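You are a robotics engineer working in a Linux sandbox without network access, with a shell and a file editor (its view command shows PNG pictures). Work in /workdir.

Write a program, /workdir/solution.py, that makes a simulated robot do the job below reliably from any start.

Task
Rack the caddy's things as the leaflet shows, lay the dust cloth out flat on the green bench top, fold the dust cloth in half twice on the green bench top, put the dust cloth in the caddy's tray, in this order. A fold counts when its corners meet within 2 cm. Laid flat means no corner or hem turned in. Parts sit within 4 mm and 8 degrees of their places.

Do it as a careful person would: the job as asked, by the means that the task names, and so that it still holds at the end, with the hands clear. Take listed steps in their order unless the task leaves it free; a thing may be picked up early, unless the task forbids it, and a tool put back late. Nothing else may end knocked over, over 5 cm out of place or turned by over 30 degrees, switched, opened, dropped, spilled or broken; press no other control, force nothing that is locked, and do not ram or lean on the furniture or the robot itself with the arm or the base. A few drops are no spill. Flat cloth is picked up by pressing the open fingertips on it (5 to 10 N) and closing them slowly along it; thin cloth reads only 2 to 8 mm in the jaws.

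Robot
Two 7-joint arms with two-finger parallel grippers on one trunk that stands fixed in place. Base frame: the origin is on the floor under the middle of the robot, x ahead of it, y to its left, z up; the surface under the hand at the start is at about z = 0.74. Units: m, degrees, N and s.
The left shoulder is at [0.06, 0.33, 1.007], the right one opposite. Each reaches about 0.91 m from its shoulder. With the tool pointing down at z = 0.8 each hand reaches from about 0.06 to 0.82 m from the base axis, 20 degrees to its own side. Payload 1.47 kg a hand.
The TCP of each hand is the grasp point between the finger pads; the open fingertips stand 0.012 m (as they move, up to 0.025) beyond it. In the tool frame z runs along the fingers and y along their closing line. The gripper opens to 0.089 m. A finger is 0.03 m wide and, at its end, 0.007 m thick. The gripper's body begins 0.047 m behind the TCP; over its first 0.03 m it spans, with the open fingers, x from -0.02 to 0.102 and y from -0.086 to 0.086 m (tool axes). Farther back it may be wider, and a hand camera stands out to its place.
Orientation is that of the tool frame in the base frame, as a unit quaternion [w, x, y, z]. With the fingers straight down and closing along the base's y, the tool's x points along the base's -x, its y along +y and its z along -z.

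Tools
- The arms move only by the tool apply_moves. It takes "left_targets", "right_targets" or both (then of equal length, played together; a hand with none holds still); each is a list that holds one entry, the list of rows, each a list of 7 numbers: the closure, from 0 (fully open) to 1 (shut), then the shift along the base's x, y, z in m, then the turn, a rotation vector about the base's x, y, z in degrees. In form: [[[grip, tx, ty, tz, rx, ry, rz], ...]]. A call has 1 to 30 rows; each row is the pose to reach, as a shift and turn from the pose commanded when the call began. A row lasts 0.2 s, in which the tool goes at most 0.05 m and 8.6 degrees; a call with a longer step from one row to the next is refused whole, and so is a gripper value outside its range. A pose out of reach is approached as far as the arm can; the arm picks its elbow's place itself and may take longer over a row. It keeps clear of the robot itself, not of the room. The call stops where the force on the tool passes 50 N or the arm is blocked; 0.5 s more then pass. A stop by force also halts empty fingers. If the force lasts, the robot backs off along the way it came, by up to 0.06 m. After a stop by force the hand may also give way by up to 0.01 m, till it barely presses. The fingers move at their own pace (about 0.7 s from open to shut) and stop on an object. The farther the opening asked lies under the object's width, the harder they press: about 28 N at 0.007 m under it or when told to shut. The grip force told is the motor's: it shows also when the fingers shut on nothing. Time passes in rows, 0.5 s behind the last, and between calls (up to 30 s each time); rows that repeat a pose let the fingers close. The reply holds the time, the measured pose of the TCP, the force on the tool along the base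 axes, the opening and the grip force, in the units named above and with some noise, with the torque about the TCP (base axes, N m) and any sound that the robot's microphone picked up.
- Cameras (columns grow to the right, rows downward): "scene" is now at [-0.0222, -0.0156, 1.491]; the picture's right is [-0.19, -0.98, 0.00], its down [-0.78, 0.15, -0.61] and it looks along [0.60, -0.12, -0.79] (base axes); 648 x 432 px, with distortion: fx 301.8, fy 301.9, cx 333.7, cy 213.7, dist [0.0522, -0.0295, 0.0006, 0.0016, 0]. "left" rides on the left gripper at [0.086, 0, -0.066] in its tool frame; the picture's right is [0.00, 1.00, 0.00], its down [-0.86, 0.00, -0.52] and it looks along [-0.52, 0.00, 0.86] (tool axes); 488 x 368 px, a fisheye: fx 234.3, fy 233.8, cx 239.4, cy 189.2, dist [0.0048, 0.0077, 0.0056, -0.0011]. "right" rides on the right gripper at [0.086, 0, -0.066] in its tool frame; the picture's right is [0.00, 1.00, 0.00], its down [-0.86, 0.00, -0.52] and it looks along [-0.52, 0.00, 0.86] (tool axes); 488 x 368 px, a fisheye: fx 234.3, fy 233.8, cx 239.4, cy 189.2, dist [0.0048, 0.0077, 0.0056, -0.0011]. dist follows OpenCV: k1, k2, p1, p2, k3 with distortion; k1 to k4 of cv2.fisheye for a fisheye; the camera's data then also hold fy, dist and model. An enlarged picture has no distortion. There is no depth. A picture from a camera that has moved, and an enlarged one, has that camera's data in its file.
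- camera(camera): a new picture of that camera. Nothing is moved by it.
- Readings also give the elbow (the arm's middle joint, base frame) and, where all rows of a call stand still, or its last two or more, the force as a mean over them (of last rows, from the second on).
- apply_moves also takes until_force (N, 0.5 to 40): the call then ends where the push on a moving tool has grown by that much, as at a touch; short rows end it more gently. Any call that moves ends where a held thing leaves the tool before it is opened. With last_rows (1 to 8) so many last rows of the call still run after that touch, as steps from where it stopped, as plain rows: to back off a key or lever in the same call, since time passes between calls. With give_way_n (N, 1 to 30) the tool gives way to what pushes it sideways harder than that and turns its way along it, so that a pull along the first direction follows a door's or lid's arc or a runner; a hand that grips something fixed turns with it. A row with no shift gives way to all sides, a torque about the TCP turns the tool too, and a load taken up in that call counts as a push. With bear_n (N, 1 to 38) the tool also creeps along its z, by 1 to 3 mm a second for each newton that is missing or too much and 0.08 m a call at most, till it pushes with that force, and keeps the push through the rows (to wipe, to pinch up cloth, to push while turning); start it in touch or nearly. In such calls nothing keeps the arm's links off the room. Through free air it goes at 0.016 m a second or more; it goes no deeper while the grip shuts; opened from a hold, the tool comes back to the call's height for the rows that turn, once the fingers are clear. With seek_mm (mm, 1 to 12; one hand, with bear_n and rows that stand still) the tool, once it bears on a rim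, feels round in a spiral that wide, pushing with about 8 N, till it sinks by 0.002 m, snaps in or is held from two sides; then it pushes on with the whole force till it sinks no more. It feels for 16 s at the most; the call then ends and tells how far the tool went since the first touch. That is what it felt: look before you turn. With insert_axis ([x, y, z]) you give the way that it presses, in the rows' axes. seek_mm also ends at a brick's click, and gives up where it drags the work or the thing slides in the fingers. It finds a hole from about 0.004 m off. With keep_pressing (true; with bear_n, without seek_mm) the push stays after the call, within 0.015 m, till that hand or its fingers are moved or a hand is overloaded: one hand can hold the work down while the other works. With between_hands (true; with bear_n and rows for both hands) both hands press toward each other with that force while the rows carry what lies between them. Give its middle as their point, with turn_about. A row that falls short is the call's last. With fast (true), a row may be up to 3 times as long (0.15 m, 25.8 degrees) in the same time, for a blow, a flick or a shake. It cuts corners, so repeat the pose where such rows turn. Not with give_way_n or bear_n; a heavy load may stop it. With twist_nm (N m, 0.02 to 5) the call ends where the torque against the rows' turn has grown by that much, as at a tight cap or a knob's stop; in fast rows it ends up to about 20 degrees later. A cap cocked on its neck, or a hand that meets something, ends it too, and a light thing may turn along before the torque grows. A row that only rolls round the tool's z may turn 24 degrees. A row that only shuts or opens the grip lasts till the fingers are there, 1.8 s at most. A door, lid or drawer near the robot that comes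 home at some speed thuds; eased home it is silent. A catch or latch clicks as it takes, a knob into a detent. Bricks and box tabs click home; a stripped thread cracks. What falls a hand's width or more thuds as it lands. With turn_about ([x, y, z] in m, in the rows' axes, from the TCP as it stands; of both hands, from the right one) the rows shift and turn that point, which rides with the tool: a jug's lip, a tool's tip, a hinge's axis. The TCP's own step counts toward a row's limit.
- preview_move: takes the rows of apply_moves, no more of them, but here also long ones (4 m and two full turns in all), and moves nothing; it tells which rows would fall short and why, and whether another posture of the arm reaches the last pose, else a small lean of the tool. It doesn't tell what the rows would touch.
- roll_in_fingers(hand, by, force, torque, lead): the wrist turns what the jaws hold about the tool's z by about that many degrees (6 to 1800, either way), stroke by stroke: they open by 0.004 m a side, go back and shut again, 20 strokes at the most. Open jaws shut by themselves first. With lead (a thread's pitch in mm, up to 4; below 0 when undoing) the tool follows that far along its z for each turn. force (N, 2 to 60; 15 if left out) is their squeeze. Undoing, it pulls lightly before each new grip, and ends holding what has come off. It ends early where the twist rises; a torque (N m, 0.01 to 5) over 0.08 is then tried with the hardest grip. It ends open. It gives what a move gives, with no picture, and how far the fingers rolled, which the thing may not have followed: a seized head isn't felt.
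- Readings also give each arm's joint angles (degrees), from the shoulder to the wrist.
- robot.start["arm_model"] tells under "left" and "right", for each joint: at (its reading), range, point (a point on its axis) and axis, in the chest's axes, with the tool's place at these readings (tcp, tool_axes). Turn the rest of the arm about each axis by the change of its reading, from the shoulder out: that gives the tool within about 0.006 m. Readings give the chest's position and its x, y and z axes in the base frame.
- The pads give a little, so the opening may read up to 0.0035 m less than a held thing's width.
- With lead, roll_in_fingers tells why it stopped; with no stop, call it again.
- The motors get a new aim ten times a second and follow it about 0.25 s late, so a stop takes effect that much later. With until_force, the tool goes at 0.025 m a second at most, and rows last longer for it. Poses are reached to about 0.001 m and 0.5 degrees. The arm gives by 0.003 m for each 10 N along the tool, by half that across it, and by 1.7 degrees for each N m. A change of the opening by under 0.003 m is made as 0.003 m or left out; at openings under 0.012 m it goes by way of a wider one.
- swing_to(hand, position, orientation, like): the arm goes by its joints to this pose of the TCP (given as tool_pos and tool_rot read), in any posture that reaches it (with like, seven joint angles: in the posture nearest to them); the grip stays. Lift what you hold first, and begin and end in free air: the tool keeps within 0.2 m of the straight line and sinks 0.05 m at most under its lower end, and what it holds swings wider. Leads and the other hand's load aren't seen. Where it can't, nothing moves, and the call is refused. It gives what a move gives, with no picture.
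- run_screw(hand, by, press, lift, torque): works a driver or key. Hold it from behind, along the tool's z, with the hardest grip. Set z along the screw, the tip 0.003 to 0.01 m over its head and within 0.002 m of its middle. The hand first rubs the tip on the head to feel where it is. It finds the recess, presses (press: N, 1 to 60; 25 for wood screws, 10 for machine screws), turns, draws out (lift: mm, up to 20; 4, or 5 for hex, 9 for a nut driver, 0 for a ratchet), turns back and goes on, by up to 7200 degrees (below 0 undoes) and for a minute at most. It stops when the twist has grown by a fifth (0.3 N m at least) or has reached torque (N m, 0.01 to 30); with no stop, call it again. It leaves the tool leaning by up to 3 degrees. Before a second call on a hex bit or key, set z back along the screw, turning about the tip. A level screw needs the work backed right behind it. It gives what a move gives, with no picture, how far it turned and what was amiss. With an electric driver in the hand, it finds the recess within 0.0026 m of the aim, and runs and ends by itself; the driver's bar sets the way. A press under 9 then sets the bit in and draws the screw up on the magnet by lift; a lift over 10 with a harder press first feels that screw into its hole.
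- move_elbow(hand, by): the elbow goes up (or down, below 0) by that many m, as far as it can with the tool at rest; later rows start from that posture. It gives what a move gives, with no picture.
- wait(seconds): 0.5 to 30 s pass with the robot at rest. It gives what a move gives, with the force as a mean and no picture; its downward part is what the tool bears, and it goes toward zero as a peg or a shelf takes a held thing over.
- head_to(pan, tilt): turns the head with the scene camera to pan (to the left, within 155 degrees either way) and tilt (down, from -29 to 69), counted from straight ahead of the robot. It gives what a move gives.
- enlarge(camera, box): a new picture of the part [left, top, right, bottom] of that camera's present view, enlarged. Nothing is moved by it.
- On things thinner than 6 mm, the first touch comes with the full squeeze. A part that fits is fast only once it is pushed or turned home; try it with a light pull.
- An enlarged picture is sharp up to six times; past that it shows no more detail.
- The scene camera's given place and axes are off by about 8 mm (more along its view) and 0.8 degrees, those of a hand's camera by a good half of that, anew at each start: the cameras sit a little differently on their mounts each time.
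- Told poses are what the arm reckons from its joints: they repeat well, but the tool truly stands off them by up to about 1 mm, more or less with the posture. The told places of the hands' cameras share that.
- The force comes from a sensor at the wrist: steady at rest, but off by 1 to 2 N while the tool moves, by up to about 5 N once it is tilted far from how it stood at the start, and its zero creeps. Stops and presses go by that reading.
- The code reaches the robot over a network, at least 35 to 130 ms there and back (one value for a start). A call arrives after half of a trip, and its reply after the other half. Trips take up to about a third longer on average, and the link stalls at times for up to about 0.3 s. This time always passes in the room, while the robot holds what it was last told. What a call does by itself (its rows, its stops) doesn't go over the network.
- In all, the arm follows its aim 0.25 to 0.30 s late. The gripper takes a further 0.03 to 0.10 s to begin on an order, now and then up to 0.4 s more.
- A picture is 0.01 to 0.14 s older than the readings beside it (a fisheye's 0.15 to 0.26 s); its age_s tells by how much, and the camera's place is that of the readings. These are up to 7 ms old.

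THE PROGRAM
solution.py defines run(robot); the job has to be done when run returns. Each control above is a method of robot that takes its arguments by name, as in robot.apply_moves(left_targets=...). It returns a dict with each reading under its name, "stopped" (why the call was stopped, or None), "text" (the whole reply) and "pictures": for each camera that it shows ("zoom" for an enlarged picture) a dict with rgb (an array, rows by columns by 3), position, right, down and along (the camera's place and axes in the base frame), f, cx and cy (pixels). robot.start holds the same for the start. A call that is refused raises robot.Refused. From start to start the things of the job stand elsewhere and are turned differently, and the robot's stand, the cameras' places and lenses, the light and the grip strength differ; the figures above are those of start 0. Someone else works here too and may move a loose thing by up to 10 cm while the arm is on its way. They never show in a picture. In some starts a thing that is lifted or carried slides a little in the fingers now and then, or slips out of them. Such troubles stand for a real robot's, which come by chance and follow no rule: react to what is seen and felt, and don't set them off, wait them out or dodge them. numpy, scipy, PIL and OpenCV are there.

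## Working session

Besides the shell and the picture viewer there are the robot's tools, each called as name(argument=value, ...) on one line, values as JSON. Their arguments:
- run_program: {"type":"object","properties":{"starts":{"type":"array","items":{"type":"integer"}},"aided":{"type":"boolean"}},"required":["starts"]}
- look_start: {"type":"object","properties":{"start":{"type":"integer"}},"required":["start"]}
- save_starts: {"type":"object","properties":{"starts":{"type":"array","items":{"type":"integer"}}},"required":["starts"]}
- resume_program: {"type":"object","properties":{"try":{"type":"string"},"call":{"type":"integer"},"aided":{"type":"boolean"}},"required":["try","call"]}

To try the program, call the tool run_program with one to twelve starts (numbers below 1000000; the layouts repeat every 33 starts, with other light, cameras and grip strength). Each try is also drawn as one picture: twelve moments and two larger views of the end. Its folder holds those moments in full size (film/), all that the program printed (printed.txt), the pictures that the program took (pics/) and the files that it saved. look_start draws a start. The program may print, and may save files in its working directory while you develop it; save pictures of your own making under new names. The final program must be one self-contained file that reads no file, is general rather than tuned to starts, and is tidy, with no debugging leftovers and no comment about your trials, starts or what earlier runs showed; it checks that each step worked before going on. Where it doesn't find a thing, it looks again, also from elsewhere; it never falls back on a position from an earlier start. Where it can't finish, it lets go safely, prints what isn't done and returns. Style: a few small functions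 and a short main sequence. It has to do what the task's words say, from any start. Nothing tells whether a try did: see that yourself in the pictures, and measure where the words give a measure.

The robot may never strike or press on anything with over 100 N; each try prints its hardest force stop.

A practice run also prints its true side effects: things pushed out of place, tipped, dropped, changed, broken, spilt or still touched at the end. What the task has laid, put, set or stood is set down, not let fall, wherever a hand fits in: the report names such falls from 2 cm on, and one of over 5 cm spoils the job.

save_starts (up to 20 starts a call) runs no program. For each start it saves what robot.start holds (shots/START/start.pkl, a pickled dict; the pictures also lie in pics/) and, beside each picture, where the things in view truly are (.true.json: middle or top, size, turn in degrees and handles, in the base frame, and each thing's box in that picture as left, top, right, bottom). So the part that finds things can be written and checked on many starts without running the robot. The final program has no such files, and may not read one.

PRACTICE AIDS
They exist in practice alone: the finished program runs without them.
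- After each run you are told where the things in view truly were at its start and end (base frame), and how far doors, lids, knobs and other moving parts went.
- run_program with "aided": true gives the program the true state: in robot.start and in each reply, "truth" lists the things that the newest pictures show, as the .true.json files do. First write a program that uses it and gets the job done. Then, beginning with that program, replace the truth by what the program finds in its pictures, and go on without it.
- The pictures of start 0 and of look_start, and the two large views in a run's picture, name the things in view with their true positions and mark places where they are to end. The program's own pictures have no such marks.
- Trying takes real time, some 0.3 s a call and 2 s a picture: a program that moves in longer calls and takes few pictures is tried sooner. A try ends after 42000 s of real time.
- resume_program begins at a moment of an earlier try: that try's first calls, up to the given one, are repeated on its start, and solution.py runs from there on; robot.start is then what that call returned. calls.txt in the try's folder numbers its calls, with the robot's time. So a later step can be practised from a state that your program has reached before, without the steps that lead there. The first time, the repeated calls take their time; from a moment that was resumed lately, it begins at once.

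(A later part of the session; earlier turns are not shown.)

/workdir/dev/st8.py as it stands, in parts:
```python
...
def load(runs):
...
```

View /tmp/a.png

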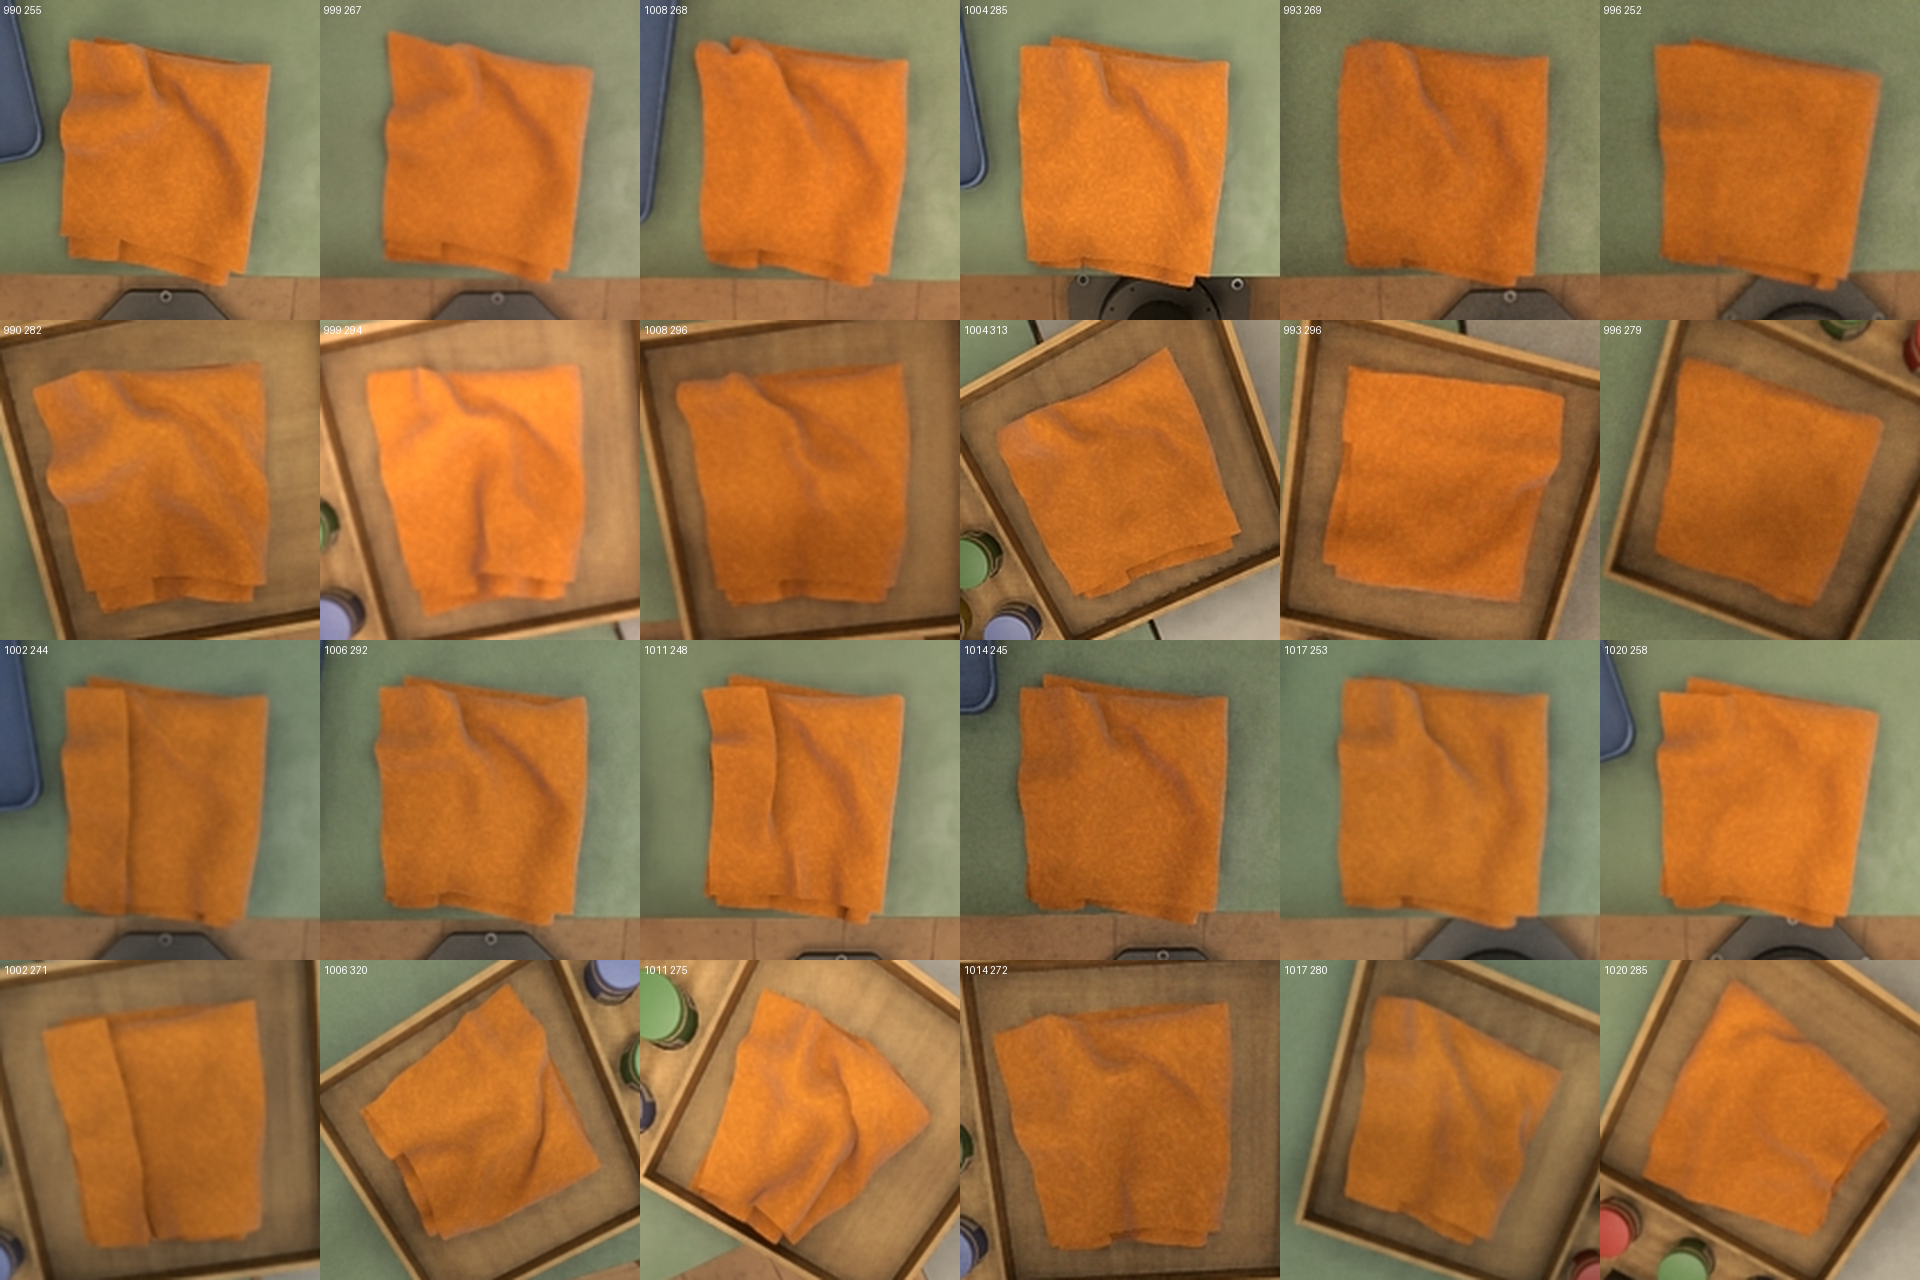

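```bash
cd /workdir; dev/py st8.py 035,036,037; cat dev/k2.py; dev/py k2.py 037 | head -60
```

```text
035/397 0 S 1,10 2,3 F -1,2 : 1,9 -3,5 5,5 =11 | I -83,68 : -3,11 -1,8 5,6 =15 z [1 3 3 5] H15
035/398 0 S 3,12 1,3 F -2,3 : 3,12 -5,4 9,4 =16 | I -83,68 : -1,15 -4,7 5,6 =15 z [1 3 4 5] H14
035/400 0 S 0,10 0,3 F -5,1 : 0,10 1,4 7,8 =15 | I -88,70 : -4,9 0,8 2,7 =15 z [1 4 3 4] H16
035/402 0 S 3,11 3,4 F -3,7 : 3,11 -3,0 9,4 =13 | I -82,75 : 1,11 -1,0 4,4 =12 z [1 3 4 6] H12
035/404 0 S 1,7 3,0 F -3,0 : 1,7 1,1 9,7 =14 | I -85,69 : -3,5 2,7 7,6 =16 z [1 3 3 6] H17
035/406 0 S 2,8 5,1 F -4,2 : 3,8 -3,0 11,6 =14 | I -85,79 : 0,7 -2,8 9,5 =15 z [1 3 3 5] H15
035/407 0 S 3,11 3,5 F -8,-5 : 1,11 5,16 11,-2 =21 | I -87,59 : -2,12 2,23 11,-4 =23 z [1 3 1 6] H23
035/409 0 S 0,9 0,1 F -1,-3 : 0,9 7,9 3,2 =15 | I -85,69 : -2,8 8,17 4,-2 =20 z [1 3 1 8] H22
035/410 0 S 3,9 1,3 F -4,-1 : 4,10 -4,2 11,-1 =12 | I -76,75 : 3,11 2,23 2,-14 =23 z [1 3 1 8] H23
035/411 0 S 5,10 2,5 F -6,-4 : 4,11 3,10 7,3 =17 | I -102,73 : -4,12 6,15 4,2 =20 z [1 4 2 5] H21
035/413 0 S 3,9 2,1 F -2,1 : 2,10 -4,-2 11,6 =16 | I -83,73 : 1,9 0,4 13,5 =16 z [1 3 5 7] H16
035/415 0 S 3,9 -1,3 F -2,3 : 3,10 -11,2 6,5 =16 | I -72,70 : 0,11 -11,0 7,11 =16 z [1 4 5 6] H16
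036/429 P S 2,9 3,4 F -4,4 : 2,9 -7,2 5,0 =12 | I -84,66 : -3,11 -3,3 0,2 =12 z [3 6 9 9] H12
036/440 P S 1,9 1,3 F -1,1 : 2,9 1,3 8,6 =13 | I -83,72 : -3,7 1,12 5,5 =18 z [1 3 2 1] H20
036/442 P S 4,11 0,4 F -4,2 : 4,11 0,2 5,3 =12 | I -87,71 : -1,12 1,4 1,4 =12 z [1 3 3 6] H13
036/444 P S 3,10 4,3 F -3,0 : 3,10 -3,3 12,1 =12 | I -85,72 : 1,14 -2,8 9,1 =14 z [1 3 3 7] H14
036/451 P S 3,11 1,4 F -4,2 : 2,10 -3,5 8,5 =13 | I -86,67 : -2,12 -2,10 4,7 =17 z [1 4 3 6] H17
036/458 P S 3,8 0,0 F -4,1 : 2,8 0,2 8,8 =13 | I -84,66 : -2,10 3,11 8,8 =22 z [1 4 3 2] H23
036/434 Q S 3,9 2,4 F -3,-1 : 3,10 5,11 7,-1 =17 | I -88,58 : -2,16 1,20 6,-5 =20 z [1 4 2 6] H19
036/441 Q S 3,10 2,6 F -5,2 : 4,10 -4,14 4,-4 =15 | I -84,64 : -1,12 -6,17 3,-7 =18 z [2 6 3 7] H19
036/443 Q S 0,9 -1,1 F -4,1 : 0,9 0,4 6,5 =13 | I -81,71 : -2,9 0,10 4,7 =18 z [1 4 4 8] H18
036/449 Q S 3,11 2,5 F -1,4 : 3,10 -3,1 8,3 =13 | I -86,68 : -1,14 0,6 4,6 =14 z [1 3 3 7] H15
036/455 Q S 2,12 5,1 F -3,1 : 1,12 0,9 8,5 =16 | I -83,68 : -3,10 1,11 9,5 =20 z [ 7 11  5  5] H22
036/461 Q S 3,9 2,1 F -7,2 : 3,9 -2,5 8,5 =13 | I -83,65 : 0,10 -1,9 8,6 =17 z [1 4 2 3] H16
037/474 L S 3,10 -1,3 F -1,4 : 4,11 -5,-9 8,5 =24 | I -81,73 : 2,10 -2,-6 8,5 =17 z [1 4 6 9] H16
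037/477 L S 1,9 4,1 F 0,2 : 1,9 -1,1 8,6 =11 | I -82,72 : -2,10 2,3 8,7 =15 z [1 3 5 8] H14
037/486 L S 1,10 0,2 F -4,1 : 1,10 -10,5 7,5 =12 | I -81,76 : -1,10 -8,4 4,4 =10 z [1 3 4 7] H11
037/493 L S 2,8 3,3 F -3,2 : 2,9 -3,-2 7,7 =16 | I -82,75 : -1,10 -1,2 3,7 =10 z [1 3 5 6] H11
037/467 N S 2,8 2,2 F 0,1 : 1,8 -1,1 6,6 =9 | I -88,68 : -1,12 2,5 3,7 =13 z [1 3 3 5] H13
037/475 N S 2,8 1,2 F -1,1 : 2,9 -5,-2 7,1 =13 | I -83,71 : 0,11 -2,6 3,-1 =11 z [1 3 4 6] H11
037/481 N S 2,10 1,2 F -4,1 : 2,10 -6,-2 11,9 =15 | I -80,70 : 1,9 -3,0 10,11 =15 z [1 3 5 5] H15
037/488 N S 2,10 2,6 F -2,5 : 3,9 -6,-4 8,0 =16 | I -83,72 : -1,8 -2,3 4,-2 =10 z [1 3 4 7] H10
037/473 S S 4,11 5,6 F -3,-1 : 3,12 -6,4 13,5 =14 | I -88,71 : -2,11 -2,12 10,3 =17 z [1 3 2 4] H18
037/476 S S 9,24 -19,22 F 6,15 : 12,22 19,14 -3,-24 =37 | I -104,44 : -1,25 15,32 1,-30 =37 z [ 7  1  2 23] H37
037/485 S S 3,10 2,6 F 0,-1 : 3,11 6,9 2,-3 =11 | I -86,76 : -1,9 2,10 3,-6 =10 z [1 3 3 7] H10
037/490 S S 3,7 0,0 F -3,2 : 3,7 -2,-2 7,6 =12 | I -83,74 : -1,8 1,2 6,7 =12 z [1 3 4 6] H12
0 F 12 [ 2.1  9.8 -1.3  4.2  8.2  3.9 14.9] [1.4 1.3 4.7 4.9 2.6 2.9 2.6]
0 I 12 [-1.2 10.1  0.1 10.   6.1  2.7 17.2] [2.1 2.5 4.6 7.5 3.3 6.3 3.4]
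L F 4 [ 2.   9.8 -4.8 -1.2  7.5  5.8 15.8] [1.2 0.8 3.3 5.1 0.5 0.8 5. ]
L I 4 [-0.5 10.  -2.2  0.8  5.8  5.8 13.2] [1.5 0.  3.6 4.  2.3 1.3 3. ]
N F 4 [ 2.   9.  -4.5 -1.8  8.   4.  13.4] [0.7 0.7 2.1 1.8 1.9 3.7 2.4]
N I 4 [-0.2 10.  -1.2  3.5  5.   3.8 12.2] [0.8 1.6 1.9 2.3 2.9 5.4 2. ]
P F 6 [ 2.5  9.5 -2.   2.8  7.7  3.8 12.7] [0.8 1.  2.7 1.1 2.4 2.8 0.7]
P I 6 [-1.7 11.  -0.3  8.   4.5  4.5 15.9] [1.4 2.2 2.1 3.4 3.3 2.5 3.6]
Q F 6 [ 2.3 10.  -0.7  7.3  6.8  2.2 14.4] [1.4 1.  2.9 4.4 1.5 3.5 1.6]
Q I 6 [-1.5 11.8 -0.8 12.2  5.7  2.  17.8] [1.  2.5 2.4 4.8 2.2 5.7 2. ]
S F 4 [ 5.2 13.   4.2  6.2  4.8 -4.  18.8] [ 3.9  5.5  9.5  5.9  5.9 12.1 10.5]
S I 4 [-1.2 13.2  4.  14.   5.  -6.5 18.9] [ 0.4  6.9  6.5 11.   3.4 14.4 10.5]
import sys,glob,re,json,numpy as np
g=lambda l:np.array(json.loads(re.search(r'true (\[\[.*?\]\])',l)[1]),float)
f=lambda v:'%d,%d'%tuple(np.round(v[:2]))
for d in sorted(glob.glob(f'/workdir/runs/{sys.argv[1]}_start*'),key=lambda d:open(d+'/log.txt').readline()):
    L=open(d+'/log.txt').read().split('\n'); K={l.split()[1]:g(l) for l in L if l.strip().startswith('K ')}
    S=K['strip']
    print(d[-3:],L[0][8:],'c1:',*[f(K[k][1]-S[1]) for k in ('s0.5','s0.9','s1','free')],'| c2:',*[f(K[k][2]-S[1]) for k in ('s1','free')],'| c32y:',*[int((K[k][3]-K[k][2])[1]) for k in ('strip','s1','free','pushed','grip2','lifted')],'| c21y',*[int((K[k][2]-K[k][1])[1]) for k in ('free','pushed','grip2','lifted')],'| c30x',*[int((K[k][3]-K[k][0])[0]) for k in ('free','pushed','grip2','lifted')])
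477 L c1: 0,1 0,0 0,2 0,2 | c2: 21,3 -1,3 | c32y: 1 3 6 7 6 5 | c21y 1 1 3 4 | c30x 6 6 3 4
486 L c1: 2,3 2,3 0,2 -4,1 | c2: 14,-2 -14,6 | c32y: 2 5 5 2 3 3 | c21y 5 5 6 6 | c30x -4 -4 -3 2
474 L c1: -1,-1 -1,-1 0,4 -1,4 | c2: 11,-10 -6,-5 | c32y: 3 2 5 7 4 5 | c21y -9 -9 -5 -5 | c30x -1 -1 -2 4
493 L c1: 0,0 0,0 1,2 -3,2 | c2: 11,-6 -6,0 | c32y: 3 2 7 9 7 7 | c21y -2 -2 1 2 | c30x 2 -2 2 8
475 N c1: 1,0 1,1 1,1 -1,1 | c2: 11,-9 -6,-1 | c32y: 2 4 1 2 -1 0 | c21y -2 0 4 3 | c30x 0 1 -3 2
488 N c1: 2,4 2,4 2,5 -2,5 | c2: 12,-7 -8,1 | c32y: 6 1 0 0 -2 -2 | c21y -4 -3 1 2 | c30x -1 0 2 3
467 N c1: 0,-1 0,-1 0,1 0,1 | c2: 16,1 -1,2 | c32y: 2 3 6 6 6 5 | c21y 1 3 6 6 | c30x 4 3 3 4
481 N c1: 0,-1 1,1 0,1 -4,1 | c2: 11,-8 -10,-1 | c32y: 2 3 9 10 10 10 | c21y -2 -2 0 0 | c30x 3 3 1 6
490 S c1: -1,-1 -1,-1 1,2 -3,2 | c2: 12,-7 -5,0 | c32y: 0 5 6 9 7 8 | c21y -2 -2 1 0 | c30x 2 2 2 4
473 S c1: 0,-2 0,-2 0,-1 -3,-1 | c2: 12,0 -9,3 | c32y: 6 0 5 4 3 3 | c21y 4 7 12 12 | c30x 4 3 5 7
476 S c1: 8,15 8,15 6,15 6,15 | c2: 34,18 25,29 | c32y: 22 -27 -24 -27 -38 -39 | c21y 14 18 19 20 | c30x 4 -4 -2 -1
485 S c1: -1,-2 -1,-2 0,-1 0,-1 | c2: 20,0 6,8 | c32y: 6 1 -3 -3 -6 -5 | c21y 9 9 12 11 | c30x 5 4 4 4
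```

```bash
cd /workdir; cat > dev/l.py <<'E'
import sys,glob,re,json,numpy as np
sys.argv=['']; from st8 import load
R=[r for r in load(['035','036','037']) if '476' not in r['s']]
rows=[]
for r in R:
    L=open('/workdir/runs/'+r['s'].replace('/','_start')+'/log.txt').read().split('\n')
    st=[l for l in L if l.startswith('strip')][0]
    hem=[l for l in L if l.startswith('hem')][0]
    z=[l for l in L if l.startswith('zone')][0].split()
    S,F,I=r['S'],r['F'],r['I']
    lean=json.loads(re.search(r'\] (\[.*?\]) F',hem)[1])[1]
    w=float(re.search(r' w([\d.]+)',hem)[1]); g=float(re.search(r' g([\d.]+)',hem)[1])
    e=(float(z[1])-float(z[4]))*1000
    print(r['s'],'edge %.3f err %.0f y %.2f'%(float(z[1]),e,float(z[2])),'lean',lean,'w',w,'g',g,'Sx',S[:,0].astype(int),'S12',int(S[1,0]-S[2,0]),'F21x',int(F[2,0]-F[1,0]),'F31x',int(F[3,0]-F[1,0]),'I31x',int(I[3,0]-I[1,0]), 'y',int(F[2,1]-F[1,1]),int(F[3,1]-F[1,1]))
    rows.append([e,float(z[2]),lean,w*1000,g,S[1,0]-S[2,0],S[3,0]-S[2,0],S[2,0]-e,S[1,1]-1000*float(z[2]),S[2,1]-1000*float(z[2]),F[2,0]-F[1,0],F[3,0]-F[1,0],I[3,0]-I[1,0],F[2,1]-F[1,1],F[3,1]-F[1,1]])
A=np.array(rows); np.set_printoptions(suppress=True,precision=2,linewidth=200)
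names='e y lean w g S12 S32 jut c1y c2y F21x F31x I31x F21y F31y'.split()
C=np.corrcoef(A.T)
for k,n in enumerate(names): print(n.ljust(5),'%.1f %.1f'%(A[:,k].mean(),A[:,k].std()),C[k,10:])
E
dev/py l.py
```

```text
035/397 edge 0.401 err 0 y 0.00 lean 51.0 w 0.0028 g 28.0 Sx [ 10   9 -28 -26] S12 37 F21x -3 F31x 2 I31x 4 y 5 10
035/398 edge 0.404 err 3 y -0.20 lean 44.0 w 0.0028 g 28.2 Sx [ 17  14 -28 -27] S12 42 F21x -5 F31x 4 I31x 1 y 4 8
035/400 edge 0.402 err 1 y -0.09 lean 51.0 w 0.003 g 27.7 Sx [ 11  11 -29 -29] S12 40 F21x 1 F31x 8 I31x 2 y 4 12
035/402 edge 0.351 err 0 y -0.04 lean 51.0 w 0.0029 g 25.9 Sx [ 14  11 -28 -25] S12 39 F21x -3 F31x 6 I31x 3 y 0 4
035/404 edge 0.453 err 2 y 0.00 lean 51.0 w 0.0028 g 25.3 Sx [ 12  11 -26 -23] S12 37 F21x 1 F31x 10 I31x 9 y 1 8
035/406 edge 0.402 err 1 y -0.05 lean 51.0 w 0.0028 g 27.8 Sx [ 16  14 -31 -26] S12 45 F21x -3 F31x 8 I31x 7 y 0 6
035/407 edge 0.352 err 1 y -0.12 lean 38.0 w 0.0029 g 27.9 Sx [ 14  11 -26 -23] S12 37 F21x 5 F31x 16 I31x 13 y 16 14
035/409 edge 0.505 err 4 y -0.07 lean 51.0 w 0.0029 g 21.4 Sx [ 15  15 -23 -23] S12 38 F21x 7 F31x 10 I31x 12 y 9 11
035/410 edge 0.251 err 0 y -0.05 lean 29.0 w 0.0027 g 21.1 Sx [ 16  13 -30 -29] S12 43 F21x -4 F31x 7 I31x 4 y 2 1
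035/411 edge 0.453 err 2 y -0.14 lean 51.0 w 0.0027 g 27.9 Sx [ 16  11 -26 -24] S12 37 F21x 3 F31x 10 I31x 10 y 10 13
035/413 edge 0.502 err 1 y 0.00 lean 51.0 w 0.0027 g 27.5 Sx [ 17  14 -28 -26] S12 42 F21x -4 F31x 7 I31x 13 y -2 4
035/415 edge 0.452 err 1 y -0.05 lean 51.0 w 0.0029 g 21.8 Sx [ 17  14 -28 -29] S12 42 F21x -11 F31x -5 I31x -4 y 2 7
036/429 edge 0.401 err 0 y -0.15 lean 46.0 w 0.0027 g 28.0 Sx [ 15  13 -29 -26] S12 42 F21x -7 F31x -2 I31x -3 y 2 2
036/440 edge 0.352 err 1 y -0.13 lean 36.0 w 0.0035 g 21.3 Sx [ 11  10 -22 -21] S12 32 F21x 1 F31x 9 I31x 6 y 3 9
036/442 edge 0.503 err 2 y -0.07 lean 51.0 w 0.0029 g 25.0 Sx [ 16  12 -28 -28] S12 40 F21x 0 F31x 5 I31x 2 y 2 5
036/444 edge 0.453 err 2 y -0.12 lean 51.0 w 0.0029 g 27.7 Sx [ 17  14 -26 -22] S12 40 F21x -3 F31x 9 I31x 7 y 3 4
036/451 edge 0.453 err 2 y -0.07 lean 51.0 w 0.0029 g 27.8 Sx [ 17  14 -28 -27] S12 42 F21x -3 F31x 5 I31x 2 y 5 10
036/458 edge 0.503 err 2 y 0.00 lean 51.0 w 0.0029 g 25.9 Sx [ 17  14 -23 -23] S12 37 F21x 0 F31x 8 I31x 11 y 2 10
036/434 edge 0.351 err 0 y -0.03 lean 51.0 w 0.0033 g 26.5 Sx [ 11   8 -27 -25] S12 35 F21x 5 F31x 12 I31x 7 y 11 10
036/441 edge 0.403 err 2 y -0.15 lean 46.0 w 0.0027 g 28.1 Sx [ 16  13 -31 -29] S12 44 F21x -4 F31x 0 I31x -3 y 14 10
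036/443 edge 0.252 err 1 y -0.05 lean 29.0 w 0.0029 g 21.1 Sx [ 11  11 -26 -27] S12 37 F21x 0 F31x 6 I31x 4 y 4 9
036/449 edge 0.352 err 1 y -0.05 lean 51.0 w 0.0032 g 27.8 Sx [ 16  13 -26 -24] S12 39 F21x -3 F31x 5 I31x 4 y 1 4
036/455 edge 0.400 err -1 y -0.03 lean 52.0 w 0.0031 g 27.0 Sx [  8   6 -28 -23] S12 34 F21x 0 F31x 8 I31x 10 y 9 14
036/461 edge 0.351 err 0 y -0.13 lean 35.0 w 0.0028 g 27.8 Sx [ 13  10 -31 -29] S12 41 F21x -2 F31x 6 I31x 7 y 5 10
037/474 edge 0.403 err 2 y -0.16 lean 45.0 w 0.0027 g 26.1 Sx [ 17  14 -27 -28] S12 41 F21x -5 F31x 3 I31x 6 y -9 -4
037/477 edge 0.451 err 0 y -0.13 lean 51.0 w 0.0036 g 21.4 Sx [  9   8 -23 -19] S12 31 F21x -1 F31x 7 I31x 10 y 1 7
037/486 edge 0.452 err 1 y -0.07 lean 51.0 w 0.0029 g 28.4 Sx [ 11  10 -29 -29] S12 39 F21x -10 F31x -3 I31x -4 y 5 10
037/493 edge 0.449 err -2 y -0.03 lean 51.0 w 0.0029 g 28.1 Sx [ 12  10 -32 -29] S12 42 F21x -3 F31x 4 I31x 2 y -2 5
037/467 edge 0.351 err 0 y -0.02 lean 51.0 w 0.0029 g 27.8 Sx [ 10   8 -29 -27] S12 37 F21x -1 F31x 5 I31x 5 y 1 7
037/475 edge 0.503 err 2 y -0.05 lean 51.0 w 0.0027 g 28.5 Sx [ 17  15 -28 -27] S12 43 F21x -5 F31x 2 I31x 1 y -2 -1
037/481 edge 0.452 err 1 y -0.05 lean 51.0 w 0.0029 g 28.0 Sx [ 14  12 -29 -28] S12 41 F21x -6 F31x 5 I31x 7 y -2 7
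037/488 edge 0.401 err 0 y -0.04 lean 51.0 w 0.0026 g 27.9 Sx [ 13  11 -31 -29] S12 42 F21x -6 F31x 2 I31x 2 y -4 -4
037/473 edge 0.353 err 2 y -0.11 lean 39.0 w 0.0028 g 28.3 Sx [ 16  12 -29 -24] S12 41 F21x -6 F31x 7 I31x 8 y 4 9
037/485 edge 0.453 err 2 y -0.18 lean 51.0 w 0.003 g 21.1 Sx [ 16  13 -26 -24] S12 39 F21x 6 F31x 8 I31x 5 y 9 6
037/490 edge 0.401 err 0 y -0.02 lean 52.0 w 0.0029 g 28.0 Sx [ 14  11 -28 -28] S12 39 F21x -2 F31x 5 I31x 7 y -2 4
e     1.0 1.2 [0.18 0.13 0.1  0.19 0.1 ]
y     -0.1 0.1 [-0.06  0.    0.15 -0.27 -0.02]
lean  47.5 6.5 [-0.02 -0.15 -0.03 -0.15 -0.05]
w     2.9 0.2 [0.35 0.31 0.21 0.17 0.32]
g     26.2 2.6 [-0.32 -0.14 -0.11 -0.06 -0.  ]
S12   39.3 3.2 [-0.54 -0.45 -0.46 -0.27 -0.45]
S32   1.7 1.6 [0.08 0.32 0.31 0.18 0.12]
jut   -28.7 2.2 [0.47 0.41 0.48 0.09 0.22]
c1y   181.5 2.1 [-0.17 -0.14 -0.15 -0.46 -0.7 ]
c2y   -151.2 2.1 [-0.33 -0.22 -0.07 -0.62 -0.62]
F21x  -2.0 4.1 [1.   0.82 0.62 0.53 0.45]
F31x  5.7 4.1 [0.82 1.   0.83 0.37 0.39]
I31x  5.1 4.5 [0.62 0.83 1.   0.12 0.27]
F21y  3.2 5.0 [0.53 0.37 0.12 1.   0.78]
F31y  6.9 4.4 [0.45 0.39 0.27 0.78 1.  ]
```

```bash
cd /workdir; for f in dev/f_cloth_0*.py; do echo "== $f"; grep -A1 '^def ' $f | grep -v '^--' | cut -c1-150 | paste -sd' ' | sed 's/def /\n/g' | grep -i -E 'fold|hem' | cut -c1-210; done; ls runs | sed 's/_start.*//' | uniq -c | paste -sd' '; ls *.md dev/*.md dev/*.txt 2>/dev/null
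```

```text
== dev/f_cloth_019.py
corner_holds(outline, end, z):     """Pinches at the two corners of the outline's near or far hem.""" 
fold_once(rig, zone, outline):     """Lifts the cloth by its middle line and lays it to the left, its near end jutting over the edge.""" 
grip_hem(rig, holds):     """Comes up under the hem that juts over the edge and shuts on its faces, ending in these poses.""" 
free_hem(rig, hands, back):     """Opens the upper fingers and draws the lower ones out from under the hem.""" 
fold_again(rig, zone):     """Takes the strip by its near end, draws it up over the edge, and folds that end back onto the other.""" 
push_to_edge(rig, zone, packet):     """Pushes the folded cloth by its crease till its near side juts over the edge.""" 
lift_packet(rig, zone, packet):     """Takes the folded cloth by its four hems; gives the hold's place along them.""" 
== dev/f_cloth_020.py
corner_holds(outline, z):     """Pinches at the two corners of the outline's near hem.""" 
fold_once(rig, zone, outline):     """Lifts the cloth by its middle line and lays it away from the robot, the right corners jutting over the edge.""" 
grip_hem(rig, hand, zone, y):     """Comes up under the hems that jut over the edge and shuts on their faces.""" 
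free_hem(rig, hand, back):     """Opens the upper finger and draws the lower one out from under the hems.""" 
fold_again(rig, zone, hem, crease):     """Folds the strip's right end onto its left; hem and crease are its corners, from right to left.""" 
push_to_edge(rig, zone, packet):     """Pushes the folded cloth by its creases till its hems jut over the edge.""" 
lift_packet(rig, zone, packet):     """Takes the folded cloth by its four hems.""" 
== dev/f_cloth_021.py
corner_holds(outline, z):     """Pinches at the two corners of the outline's near hem.""" 
fold_once(rig, zone, outline):     """Lifts the cloth by its middle line and lays it away from the robot, the right corners jutting over the edge. 
grip_hem(rig, hand, zone, y):     """Comes up under the hems that jut over the edge and shuts on their faces.""" 
free_hem(rig, hand, back):     """Opens the upper finger and draws the lower one out from under the hems.""" 
fold_again(rig, zone, strip):     """Turns the right half of the strip over onto its left half, by its hems and its crease.""" 
push_to_edge(rig, zone, packet):     """Pushes the folded cloth by its creases till its hems jut over the edge.""" 
lift_packet(rig, zone, packet):     """Takes the folded cloth by its four hems.""" 
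== dev/f_cloth_023.py
corner_holds(outline, z):     """Pinches at the two corners of the outline's near hem.""" 
fold_once(rig, zone, outline):     """Lifts the cloth by its middle line and lays it away from the robot, the right corners jutting over the edge. 
grip_hem(rig, hand, zone, y):     """Comes up under the hems that jut over the edge and shuts on their faces.""" 
free_hem(rig, hand, back):     """Opens the upper finger and draws the lower one out from under the hems.""" 
fold_again(rig, zone, strip):     """Turns the right half of the strip over onto its left half, by its hems and its crease.""" 
push_to_edge(rig, zone, packet):     """Pushes the folded cloth by its creases till its hems jut over the edge; gives its outline.""" 
lift_packet(rig, zone, packet):     """Takes the folded cloth by its four hems.""" 
== dev/f_cloth_024.py
corner_holds(outline, z):     """Pinches at the two corners of the outline's near hem.""" 
fold_once(rig, zone, outline):     """Lifts the cloth by its middle line and lays it away from the robot, the right corners jutting over the edge. 
grip_hem(rig, hand, zone, y):     """Comes up under the hems that jut over the edge and shuts on their faces.""" 
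free_hem(rig, hand, back):     """Opens the upper finger and draws the lower one out from under the hems.""" 
fold_again(rig, zone, strip):     """Turns the right half of the strip over onto its left half, by its hems and its crease.""" 
push_to_edge(rig, zone, packet):     """Pushes the folded cloth by its creases till its corners jut over the edge; gives the y of a hold on them.""" 
lift_packet(rig, zone, y):     """Takes the folded cloth by its four corners.""" 
== dev/f_cloth_025.py
corner_holds(outline, z):     """Pinches at the two corners of the outline's near hem.""" 
fold_once(rig, zone, outline):     """Lifts the cloth by its middle line and lays it away from the robot, the right corners jutting over the edge. 
grip_hem(rig, hand, zone, y):     """Comes up under the hems that jut over the edge and shuts on their faces.""" 
free_hem(rig, hand, back):     """Opens the upper finger and draws the lower one out from under the hems.""" 
fold_again(rig, zone, strip):     """Turns the right half of the strip over onto its left half, by its hems and its crease.""" 
push_to_edge(rig, zone, packet):     """Pushes the folded cloth by its creases till its corners jut over the edge; gives the y of a hold on them.""" 
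lift_packet(rig, zone, y):     """Takes the folded cloth by its four corners.""" 
      1 003      11 004       1 005       1 006       6 007       6 008       6 009       6 010       6 011       6 012       1 013       6 014      12 015      12 016      12 017      12 018      12 019      12 020      12 021       1 022      12 023      12 024      12 025       1 026      12 027      12 028      12 029       4 030      12 031      12 032      12 033      12 034      12 035      12 036      12 037      12 038
```

```bash
cd /workdir; for r in $(ls runs | sed 's/_start.*//' | uniq); do d=$(ls -d runs/${r}_start* | head -1); echo "$r: $(grep -E '^def .*(fold|Fold)' $d/solution.py | cut -c5-50 | paste -sd' ' | cut -c1-200)"; done
```

```text
003: 
004: 
005: 
006: 
007: 
008: fold_mid(g,C,c,way,w,release): fold_over(g,C,c,way,w,l0,l1): rect(C,fold): fold2_mid(g,C,c,fold,w,release,two=False): fold2_over(g,C,c,fold,w):
009: fold1(g,C,c,way,w,lean): fold2(g,C,c,d,w,lean,force):
010: fold1(g,C,c,way,w,stroke): fold2(g,c,w,force,stroke,drag):
011: fold1(g,C,c,way,w,stroke): fold2(g,c,w,force,n_,stroke=0.03,drag=0.04):
012: fold1(g,C,c,way,w,stroke): fold2(g,c,tries,release):
013: fold1(g,C,c,way,w,stroke): fold2(g,c,tries,release): fold2(g,c,w=0.085,force=7,n=3,stroke=0.04,bias
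014: fold1(g,C,c,way,w,stroke): fold2(g,c,tries,release): fold2(g,c,w=0.085,force=7,n=3,stroke=0.04,bias fold1(g,C,c,hem,w=0.05,stroke=0.03):
015: fold1(g,C,c,way,w,stroke): fold2(g,c,tries,release): fold2(g,c,w=0.085,force=7,n=3,stroke=0.04,bias fold1(g,C,c,hem,w=0.05,stroke=0.03): fold1(g,C,c,hem,w=0.05,stroke=0.03,way=1):
016: 
017: 
018: 
019: fold_once(rig, zone, outline): fold_again(rig, zone):
020: fold_once(rig, zone, outline): fold_again(rig, zone, hem, crease):
021: fold_once(rig, zone, outline): fold_again(rig, zone, strip):
022: fold_once(rig, zone, outline): fold_again(rig, zone, strip):
023: fold_once(rig, zone, outline): fold_again(rig, zone, strip):
024: fold_once(rig, zone, outline): fold_again(rig, zone, strip):
025: fold_once(rig, zone, outline): fold_again(rig, zone, strip):
026: fold_once(rig, zone, outline): fold_again(rig, zone, strip):
027: fold_once(rig, zone, outline): fold_again(rig, zone, strip):
028: fold_once(rig, zone, outline): fold_again(rig, zone, strip): fold_twice(rig, zone, outline):
029: fold_once(rig, zone, outline): fold_again(rig, zone, strip): fold_twice(rig, zone, outline): fold_again(rig, zone, strip):
030: fold_once(rig, zone, outline): fold_again(rig, zone, strip): fold_twice(rig, zone, outline):
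031: fold_once(rig, zone, outline): fold_again(rig, zone, strip): fold_twice(rig, zone, outline):
032: fold_once(rig, zone, outline): fold_again(rig, zone, strip): fold_twice(rig, zone, outline):
033: fold_once(rig, zone, outline): fold_again(rig, zone, strip): fold_twice(rig, zone, outline):
034: fold_once(rig, zone, outline): fold_again(rig, zone, strip): fold_twice(rig, zone, outline): fold_again(rig, zone, strip):
035: fold_once(rig, zone): fold_again(rig, zone, strip): fold_twice(rig, zone, outline):
036: fold_once(rig, zone): fold_again(rig, zone, strip): fold_twice(rig, zone, outline):
037: fold_once(rig, zone): fold_again(rig, zone, strip): fold_twice(rig, zone, outline): fold_once(rig, zone):
038: fold_once(rig, zone): fold_again(rig, zone, strip): fold_twice(rig, zone, outline):
```

```bash
cd /workdir; cat dev/m_cloth.py; cat dev/m_034.py | head -60
```

```text
VARIANT=START//33%3; INSET=(0.05,0.08)[START//99%2]
def run(robot):
    rig=begin(robot); note('VARIANT',VARIANT,'INSET',INSET)
    try:
        rig.park('left'); rig.call('head_to',pan=0,tilt=50); X0[0]=rig.true('green bench top')[0]['top'][0]-0.32
        survey=survey_caddy(rig,calibrate(rig,find_caddy(rig)))
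        scene=rig.view('scene'); heap=Outline(scene,(0.62,0.25),0.76); top=placed(CADDY_CORNERS,survey.frame)[:,1].max()
        y=min(heap.rim[:,1].min()-0.215,np.clip(top+0.2,-0.05,0)); need=top-(y-0.2)
        if need>0.012: survey=slide_caddy(rig,survey,survey.frame[:2]-[0,need])
        edge=bench_edge(look_down(rig,np.array([bench_edge(scene,0)+0.15,y])),y); zone=Zone(edge,y); note('zone',edge,y,'true',X0[0])
        heap=Outline(look_down(rig,heap.centre,bearing('right',heap.centre)),heap.centre,0.75)
        note('heap',heap.corner(NEAR,1)-[X0[0],0],heap.corner(NEAR,-1)-[X0[0],0],heap.yaw); _corners(rig,'heap')
        holds=corner_holds(heap,0.7465)
        for h in('right','left'): rig.swing(h,in_reach(h,holds[h].but(z=0.9)))
        outline=spread_cloth(rig,zone,holds); note('FLAT')
        fold_once(rig,zone,outline)
        if VARIANT==2:
            free_crease(rig,['left']); rig.move({'left':in_reach('left',rig.pose('left').moved((0,0.08),0.08))}); rig.peek((edge+0.1,y),0.2)
            C=np.array(rig.true('dust cloth')[0]['own_corners']); C=C[np.argsort(C[:,1])]; C[:,0]=np.where(C[:,0]<edge,edge-np.hypot(C[:,0]-edge,C[:,2]-.741),C[:,0])
            hem=[C[:2,:2].mean(0),C[2:,:2].mean(0)]; crease=[h+0.165*unit(heading(hem[1]-hem[0])-90) for h in hem]
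        else:
            free_crease(rig,SIDE); strip=see_cloth(rig,zone,0.742)
            hem,crease=([strip.corner(end,side) for side in(-1,1)] for end in(NEAR,FAR))
        note('FOLD1',(np.array([*hem,*crease])-[X0[0],0]).round(3).tolist())
        fold_again(rig,zone,hem,crease); packet=see_cloth(rig,zone,0.746); note('FOLD2')
        push_to_edge(rig,zone,packet); packet=see_cloth(rig,zone,0.746); note('PUSHED')
        lift_packet(rig,zone,packet); lay_packet(rig,np.array([zone.edge+0.17,zone.y]),0,BENCH_Z); see_cloth(rig,zone,0.746); note('CARRIED')
    except Failed as e: print('FAILED',e); rig.log('fail',SIDE); rig.view('scene'); rig.view('right')

STARTS=[264+k for k in (0,3,5,7,9,12,16,18,21,25,27,30)]
K=STARTS.index(START) if START in STARTS else 0
ARCH=K%2; VARIANT='BH'[ARCH]
def look(rig,tag):
    rig.call('enlarge',camera='scene',box=[100,100,548,400]); _corners(rig,'K '+tag)
def fold_again(rig, zone, strip):
    way = strip[2]
    see_strip(rig, zone); _corners(rig,'K strip')
    grip_hem(rig, "left", hem_hold("left", zone, placed((0, FLAP - CLOTH / 2), strip)[1])); look(rig,'grip')
    near, far = rig.pose("left"), rig.pose("right").but(lean_x=0, lean_y=0)

    def mirrored(xy, spring):
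        return placed(turned(xy - strip[:2], -way) * (1, -1) + spring, strip)

    near_goal = Pose(*mirrored(near.xy, (0.006, 0.005)), BENCH_Z + 0.016, 270 + 2 * way, *min(near.lean_x, 38) * unit(2 * way), 0)
    far_goal = Pose(*mirrored(far.xy, (0, -0.004)), BENCH_Z + 0.016, far.yaw - 180, width=0)

    def pair(share, z, turn):
        left, right = (Pose(*np.add(a, share * np.subtract(b, a))).but(z=BENCH_Z + z, yaw=a.yaw + turn * (b.yaw - a.yaw))
                       for a, b in ((near, near_goal), (far, far_goal)))
        slack = np.sin(np.pi * turn)
        return {"left": left, "right": in_reach("right", right.moved(-0.012 * slack * unit(way), -0.015 * slack * (share > 0.2)))}

    keys=(((0.02, 0.025, 0.08), (0.1, 0.06, 0.3), (0.25, 0.1, 0.45), (0.5, 0.115, 0.5),(0.6, 0.11, 0.7), (0.75, 0.09, 0.9), (0.9, 0.05, 1), (0.97, 0.026, 1), (1, 0.016, 1)),
          ((0.02, 0.025, 0.08), (0.1, 0.065, 0.3), (0.25, 0.11, 0.45), (0.5, 0.13, 0.5),(0.6, 0.125, 0.7), (0.75, 0.103, 0.9), (0.9, 0.06, 1), (0.97, 0.03, 1), (1, 0.016, 1)))[ARCH]
    for a,b in ((0,3),(3,4),(4,6),(6,7),(7,9)):
        follow(rig, [pair(*key) for key in keys[a:b]], step=0.02, roll=True); look(rig,f's{keys[b-1][0]}')
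    check_cloth_held(rig, SIDE)
    free_crease(rig, "right"); look(rig,'crease')
    free_hem(rig, "left", -unit(way)); look(rig,'free')
_gh=grip_hem
def grip_hem(rig,hand,hold):
    if hand=='right': _corners(rig,'K pushed')
    _gh(rig,hand,hold)
    if hand=='right': look(rig,'grip2')
_cc=check_cloth_held
def check_cloth_held(rig,hands):
    who=sys._getframe(1).f_code.co_name
    if who=='lay_packet': rig.view('right'); _tray(rig,'K laid')
    if who=='lift_packet': look(rig,'lifted')
    _cc(rig,hands)
```

```bash
cd /workdir; sed -n '205,300p' runs/038_start990/calls.txt | cut -c1-150; ls runs/038_start990/film | head -30; cat dev/m_drop.py | head -30
```

```text
205 415.3 s apply_moves
206 418.4 s apply_moves
207 420.9 s apply_moves
208 424.6 s apply_moves
209 428.8 s apply_moves
210 430.1 s apply_moves
211 432.4 s apply_moves
212 433.5 s apply_moves
213 436.2 s apply_moves
214 437.5 s apply_moves
215 439.8 s swing_to
216 442.7 s swing_to
217 444.2 s apply_moves
218 445.9 s apply_moves
219 446.0 s enlarge
220 449.5 s apply_moves
221 449.7 s camera
222 453.5 s apply_moves
223 453.7 s enlarge
224 457.8 s apply_moves
225 459.7 s apply_moves
226 461.0 s apply_moves
227 462.7 s apply_moves
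228 464.0 s apply_moves
229 467.3 s apply_moves
230 467.5 s enlarge
231 470.0 s swing_to
232 472.9 s apply_moves
233 476.2 s apply_moves
234 478.7 s apply_moves
235 483.8 s apply_moves
236 488.5 s apply_moves
237 488.6 s camera
238 490.8 s apply_moves
239 495.6 s apply_moves
240 497.0 s apply_moves
241 498.3 s apply_moves
242 502.4 s apply_moves
243 505.9 s apply_moves
244 506.1 s enlarge
245 508.1 s apply_moves
246 508.2 s camera
247 509.5 s apply_moves
248 511.1 s apply_moves
249 512.2 s apply_moves
250 515.2 s apply_moves
251 516.7 s apply_moves
252 518.3 s apply_moves
253 521.8 s apply_moves
254 521.9 s camera
255 525.1 s swing_to
256 527.7 s swing_to
00_0s.png
01_24s.png
02_51s.png
03_78s.png
04_106s.png
05_140s.png
06_182s.png
07_228s.png
08_282s.png
09_343s.png
10_436s.png
11_528s.png

RNG=np.random.default_rng(START+int(os.environ.get('SEED',0))); DROPPED=set(); ARM=[None]
_carry=carry; _mv=Rig.move
def carry(rig,thing,end,survey):
    if thing not in DROPPED and RNG.random()<PDROP: ARM[0]=thing; DROPPED.add(thing)
    _carry(rig,thing,end,survey)
def mv(s,paths,*a,**k):
    if ARM[0] is None: return _mv(s,paths,*a,**k)
    thing,ARM[0]=ARM[0],None; P=np.array([s.pose('right'),*paths['right']])
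    rows=np.vstack([np.linspace(p,q,int(np.ceil(max(1,distance(p[:3],q[:3])/.025,abs(p[3]-q[3])/8)))+1)[1:] for p,q in zip(P,P[1:])])
    n=RNG.integers(1,len(rows)+1); rows=np.vstack([rows,rows[-1:],rows[-1:]]); rows[n:,6]=thing.width+.004
    print('DROP',thing.name,n,'of',len(rows)-2,'foot',round((rows[n-1,2]+GRIP_DEPTH-thing.height-TRAY_Z)*1000))
    return _mv(s,{'right':rows},step=.04,turn=8.4)
Rig.move=mv; PDROP=.6
@after('make_room')
def _(r,s,t,h,o): note('NOTE made room')
def do_job(rig):
    rig.park("left"); rig.call("head_to", pan=0, tilt=50)
    survey = survey_caddy(rig, calibrate(rig, find_caddy(rig)))
    rack_things(rig, survey, bench_edge(rig.view("scene"), 0))
    yield
```

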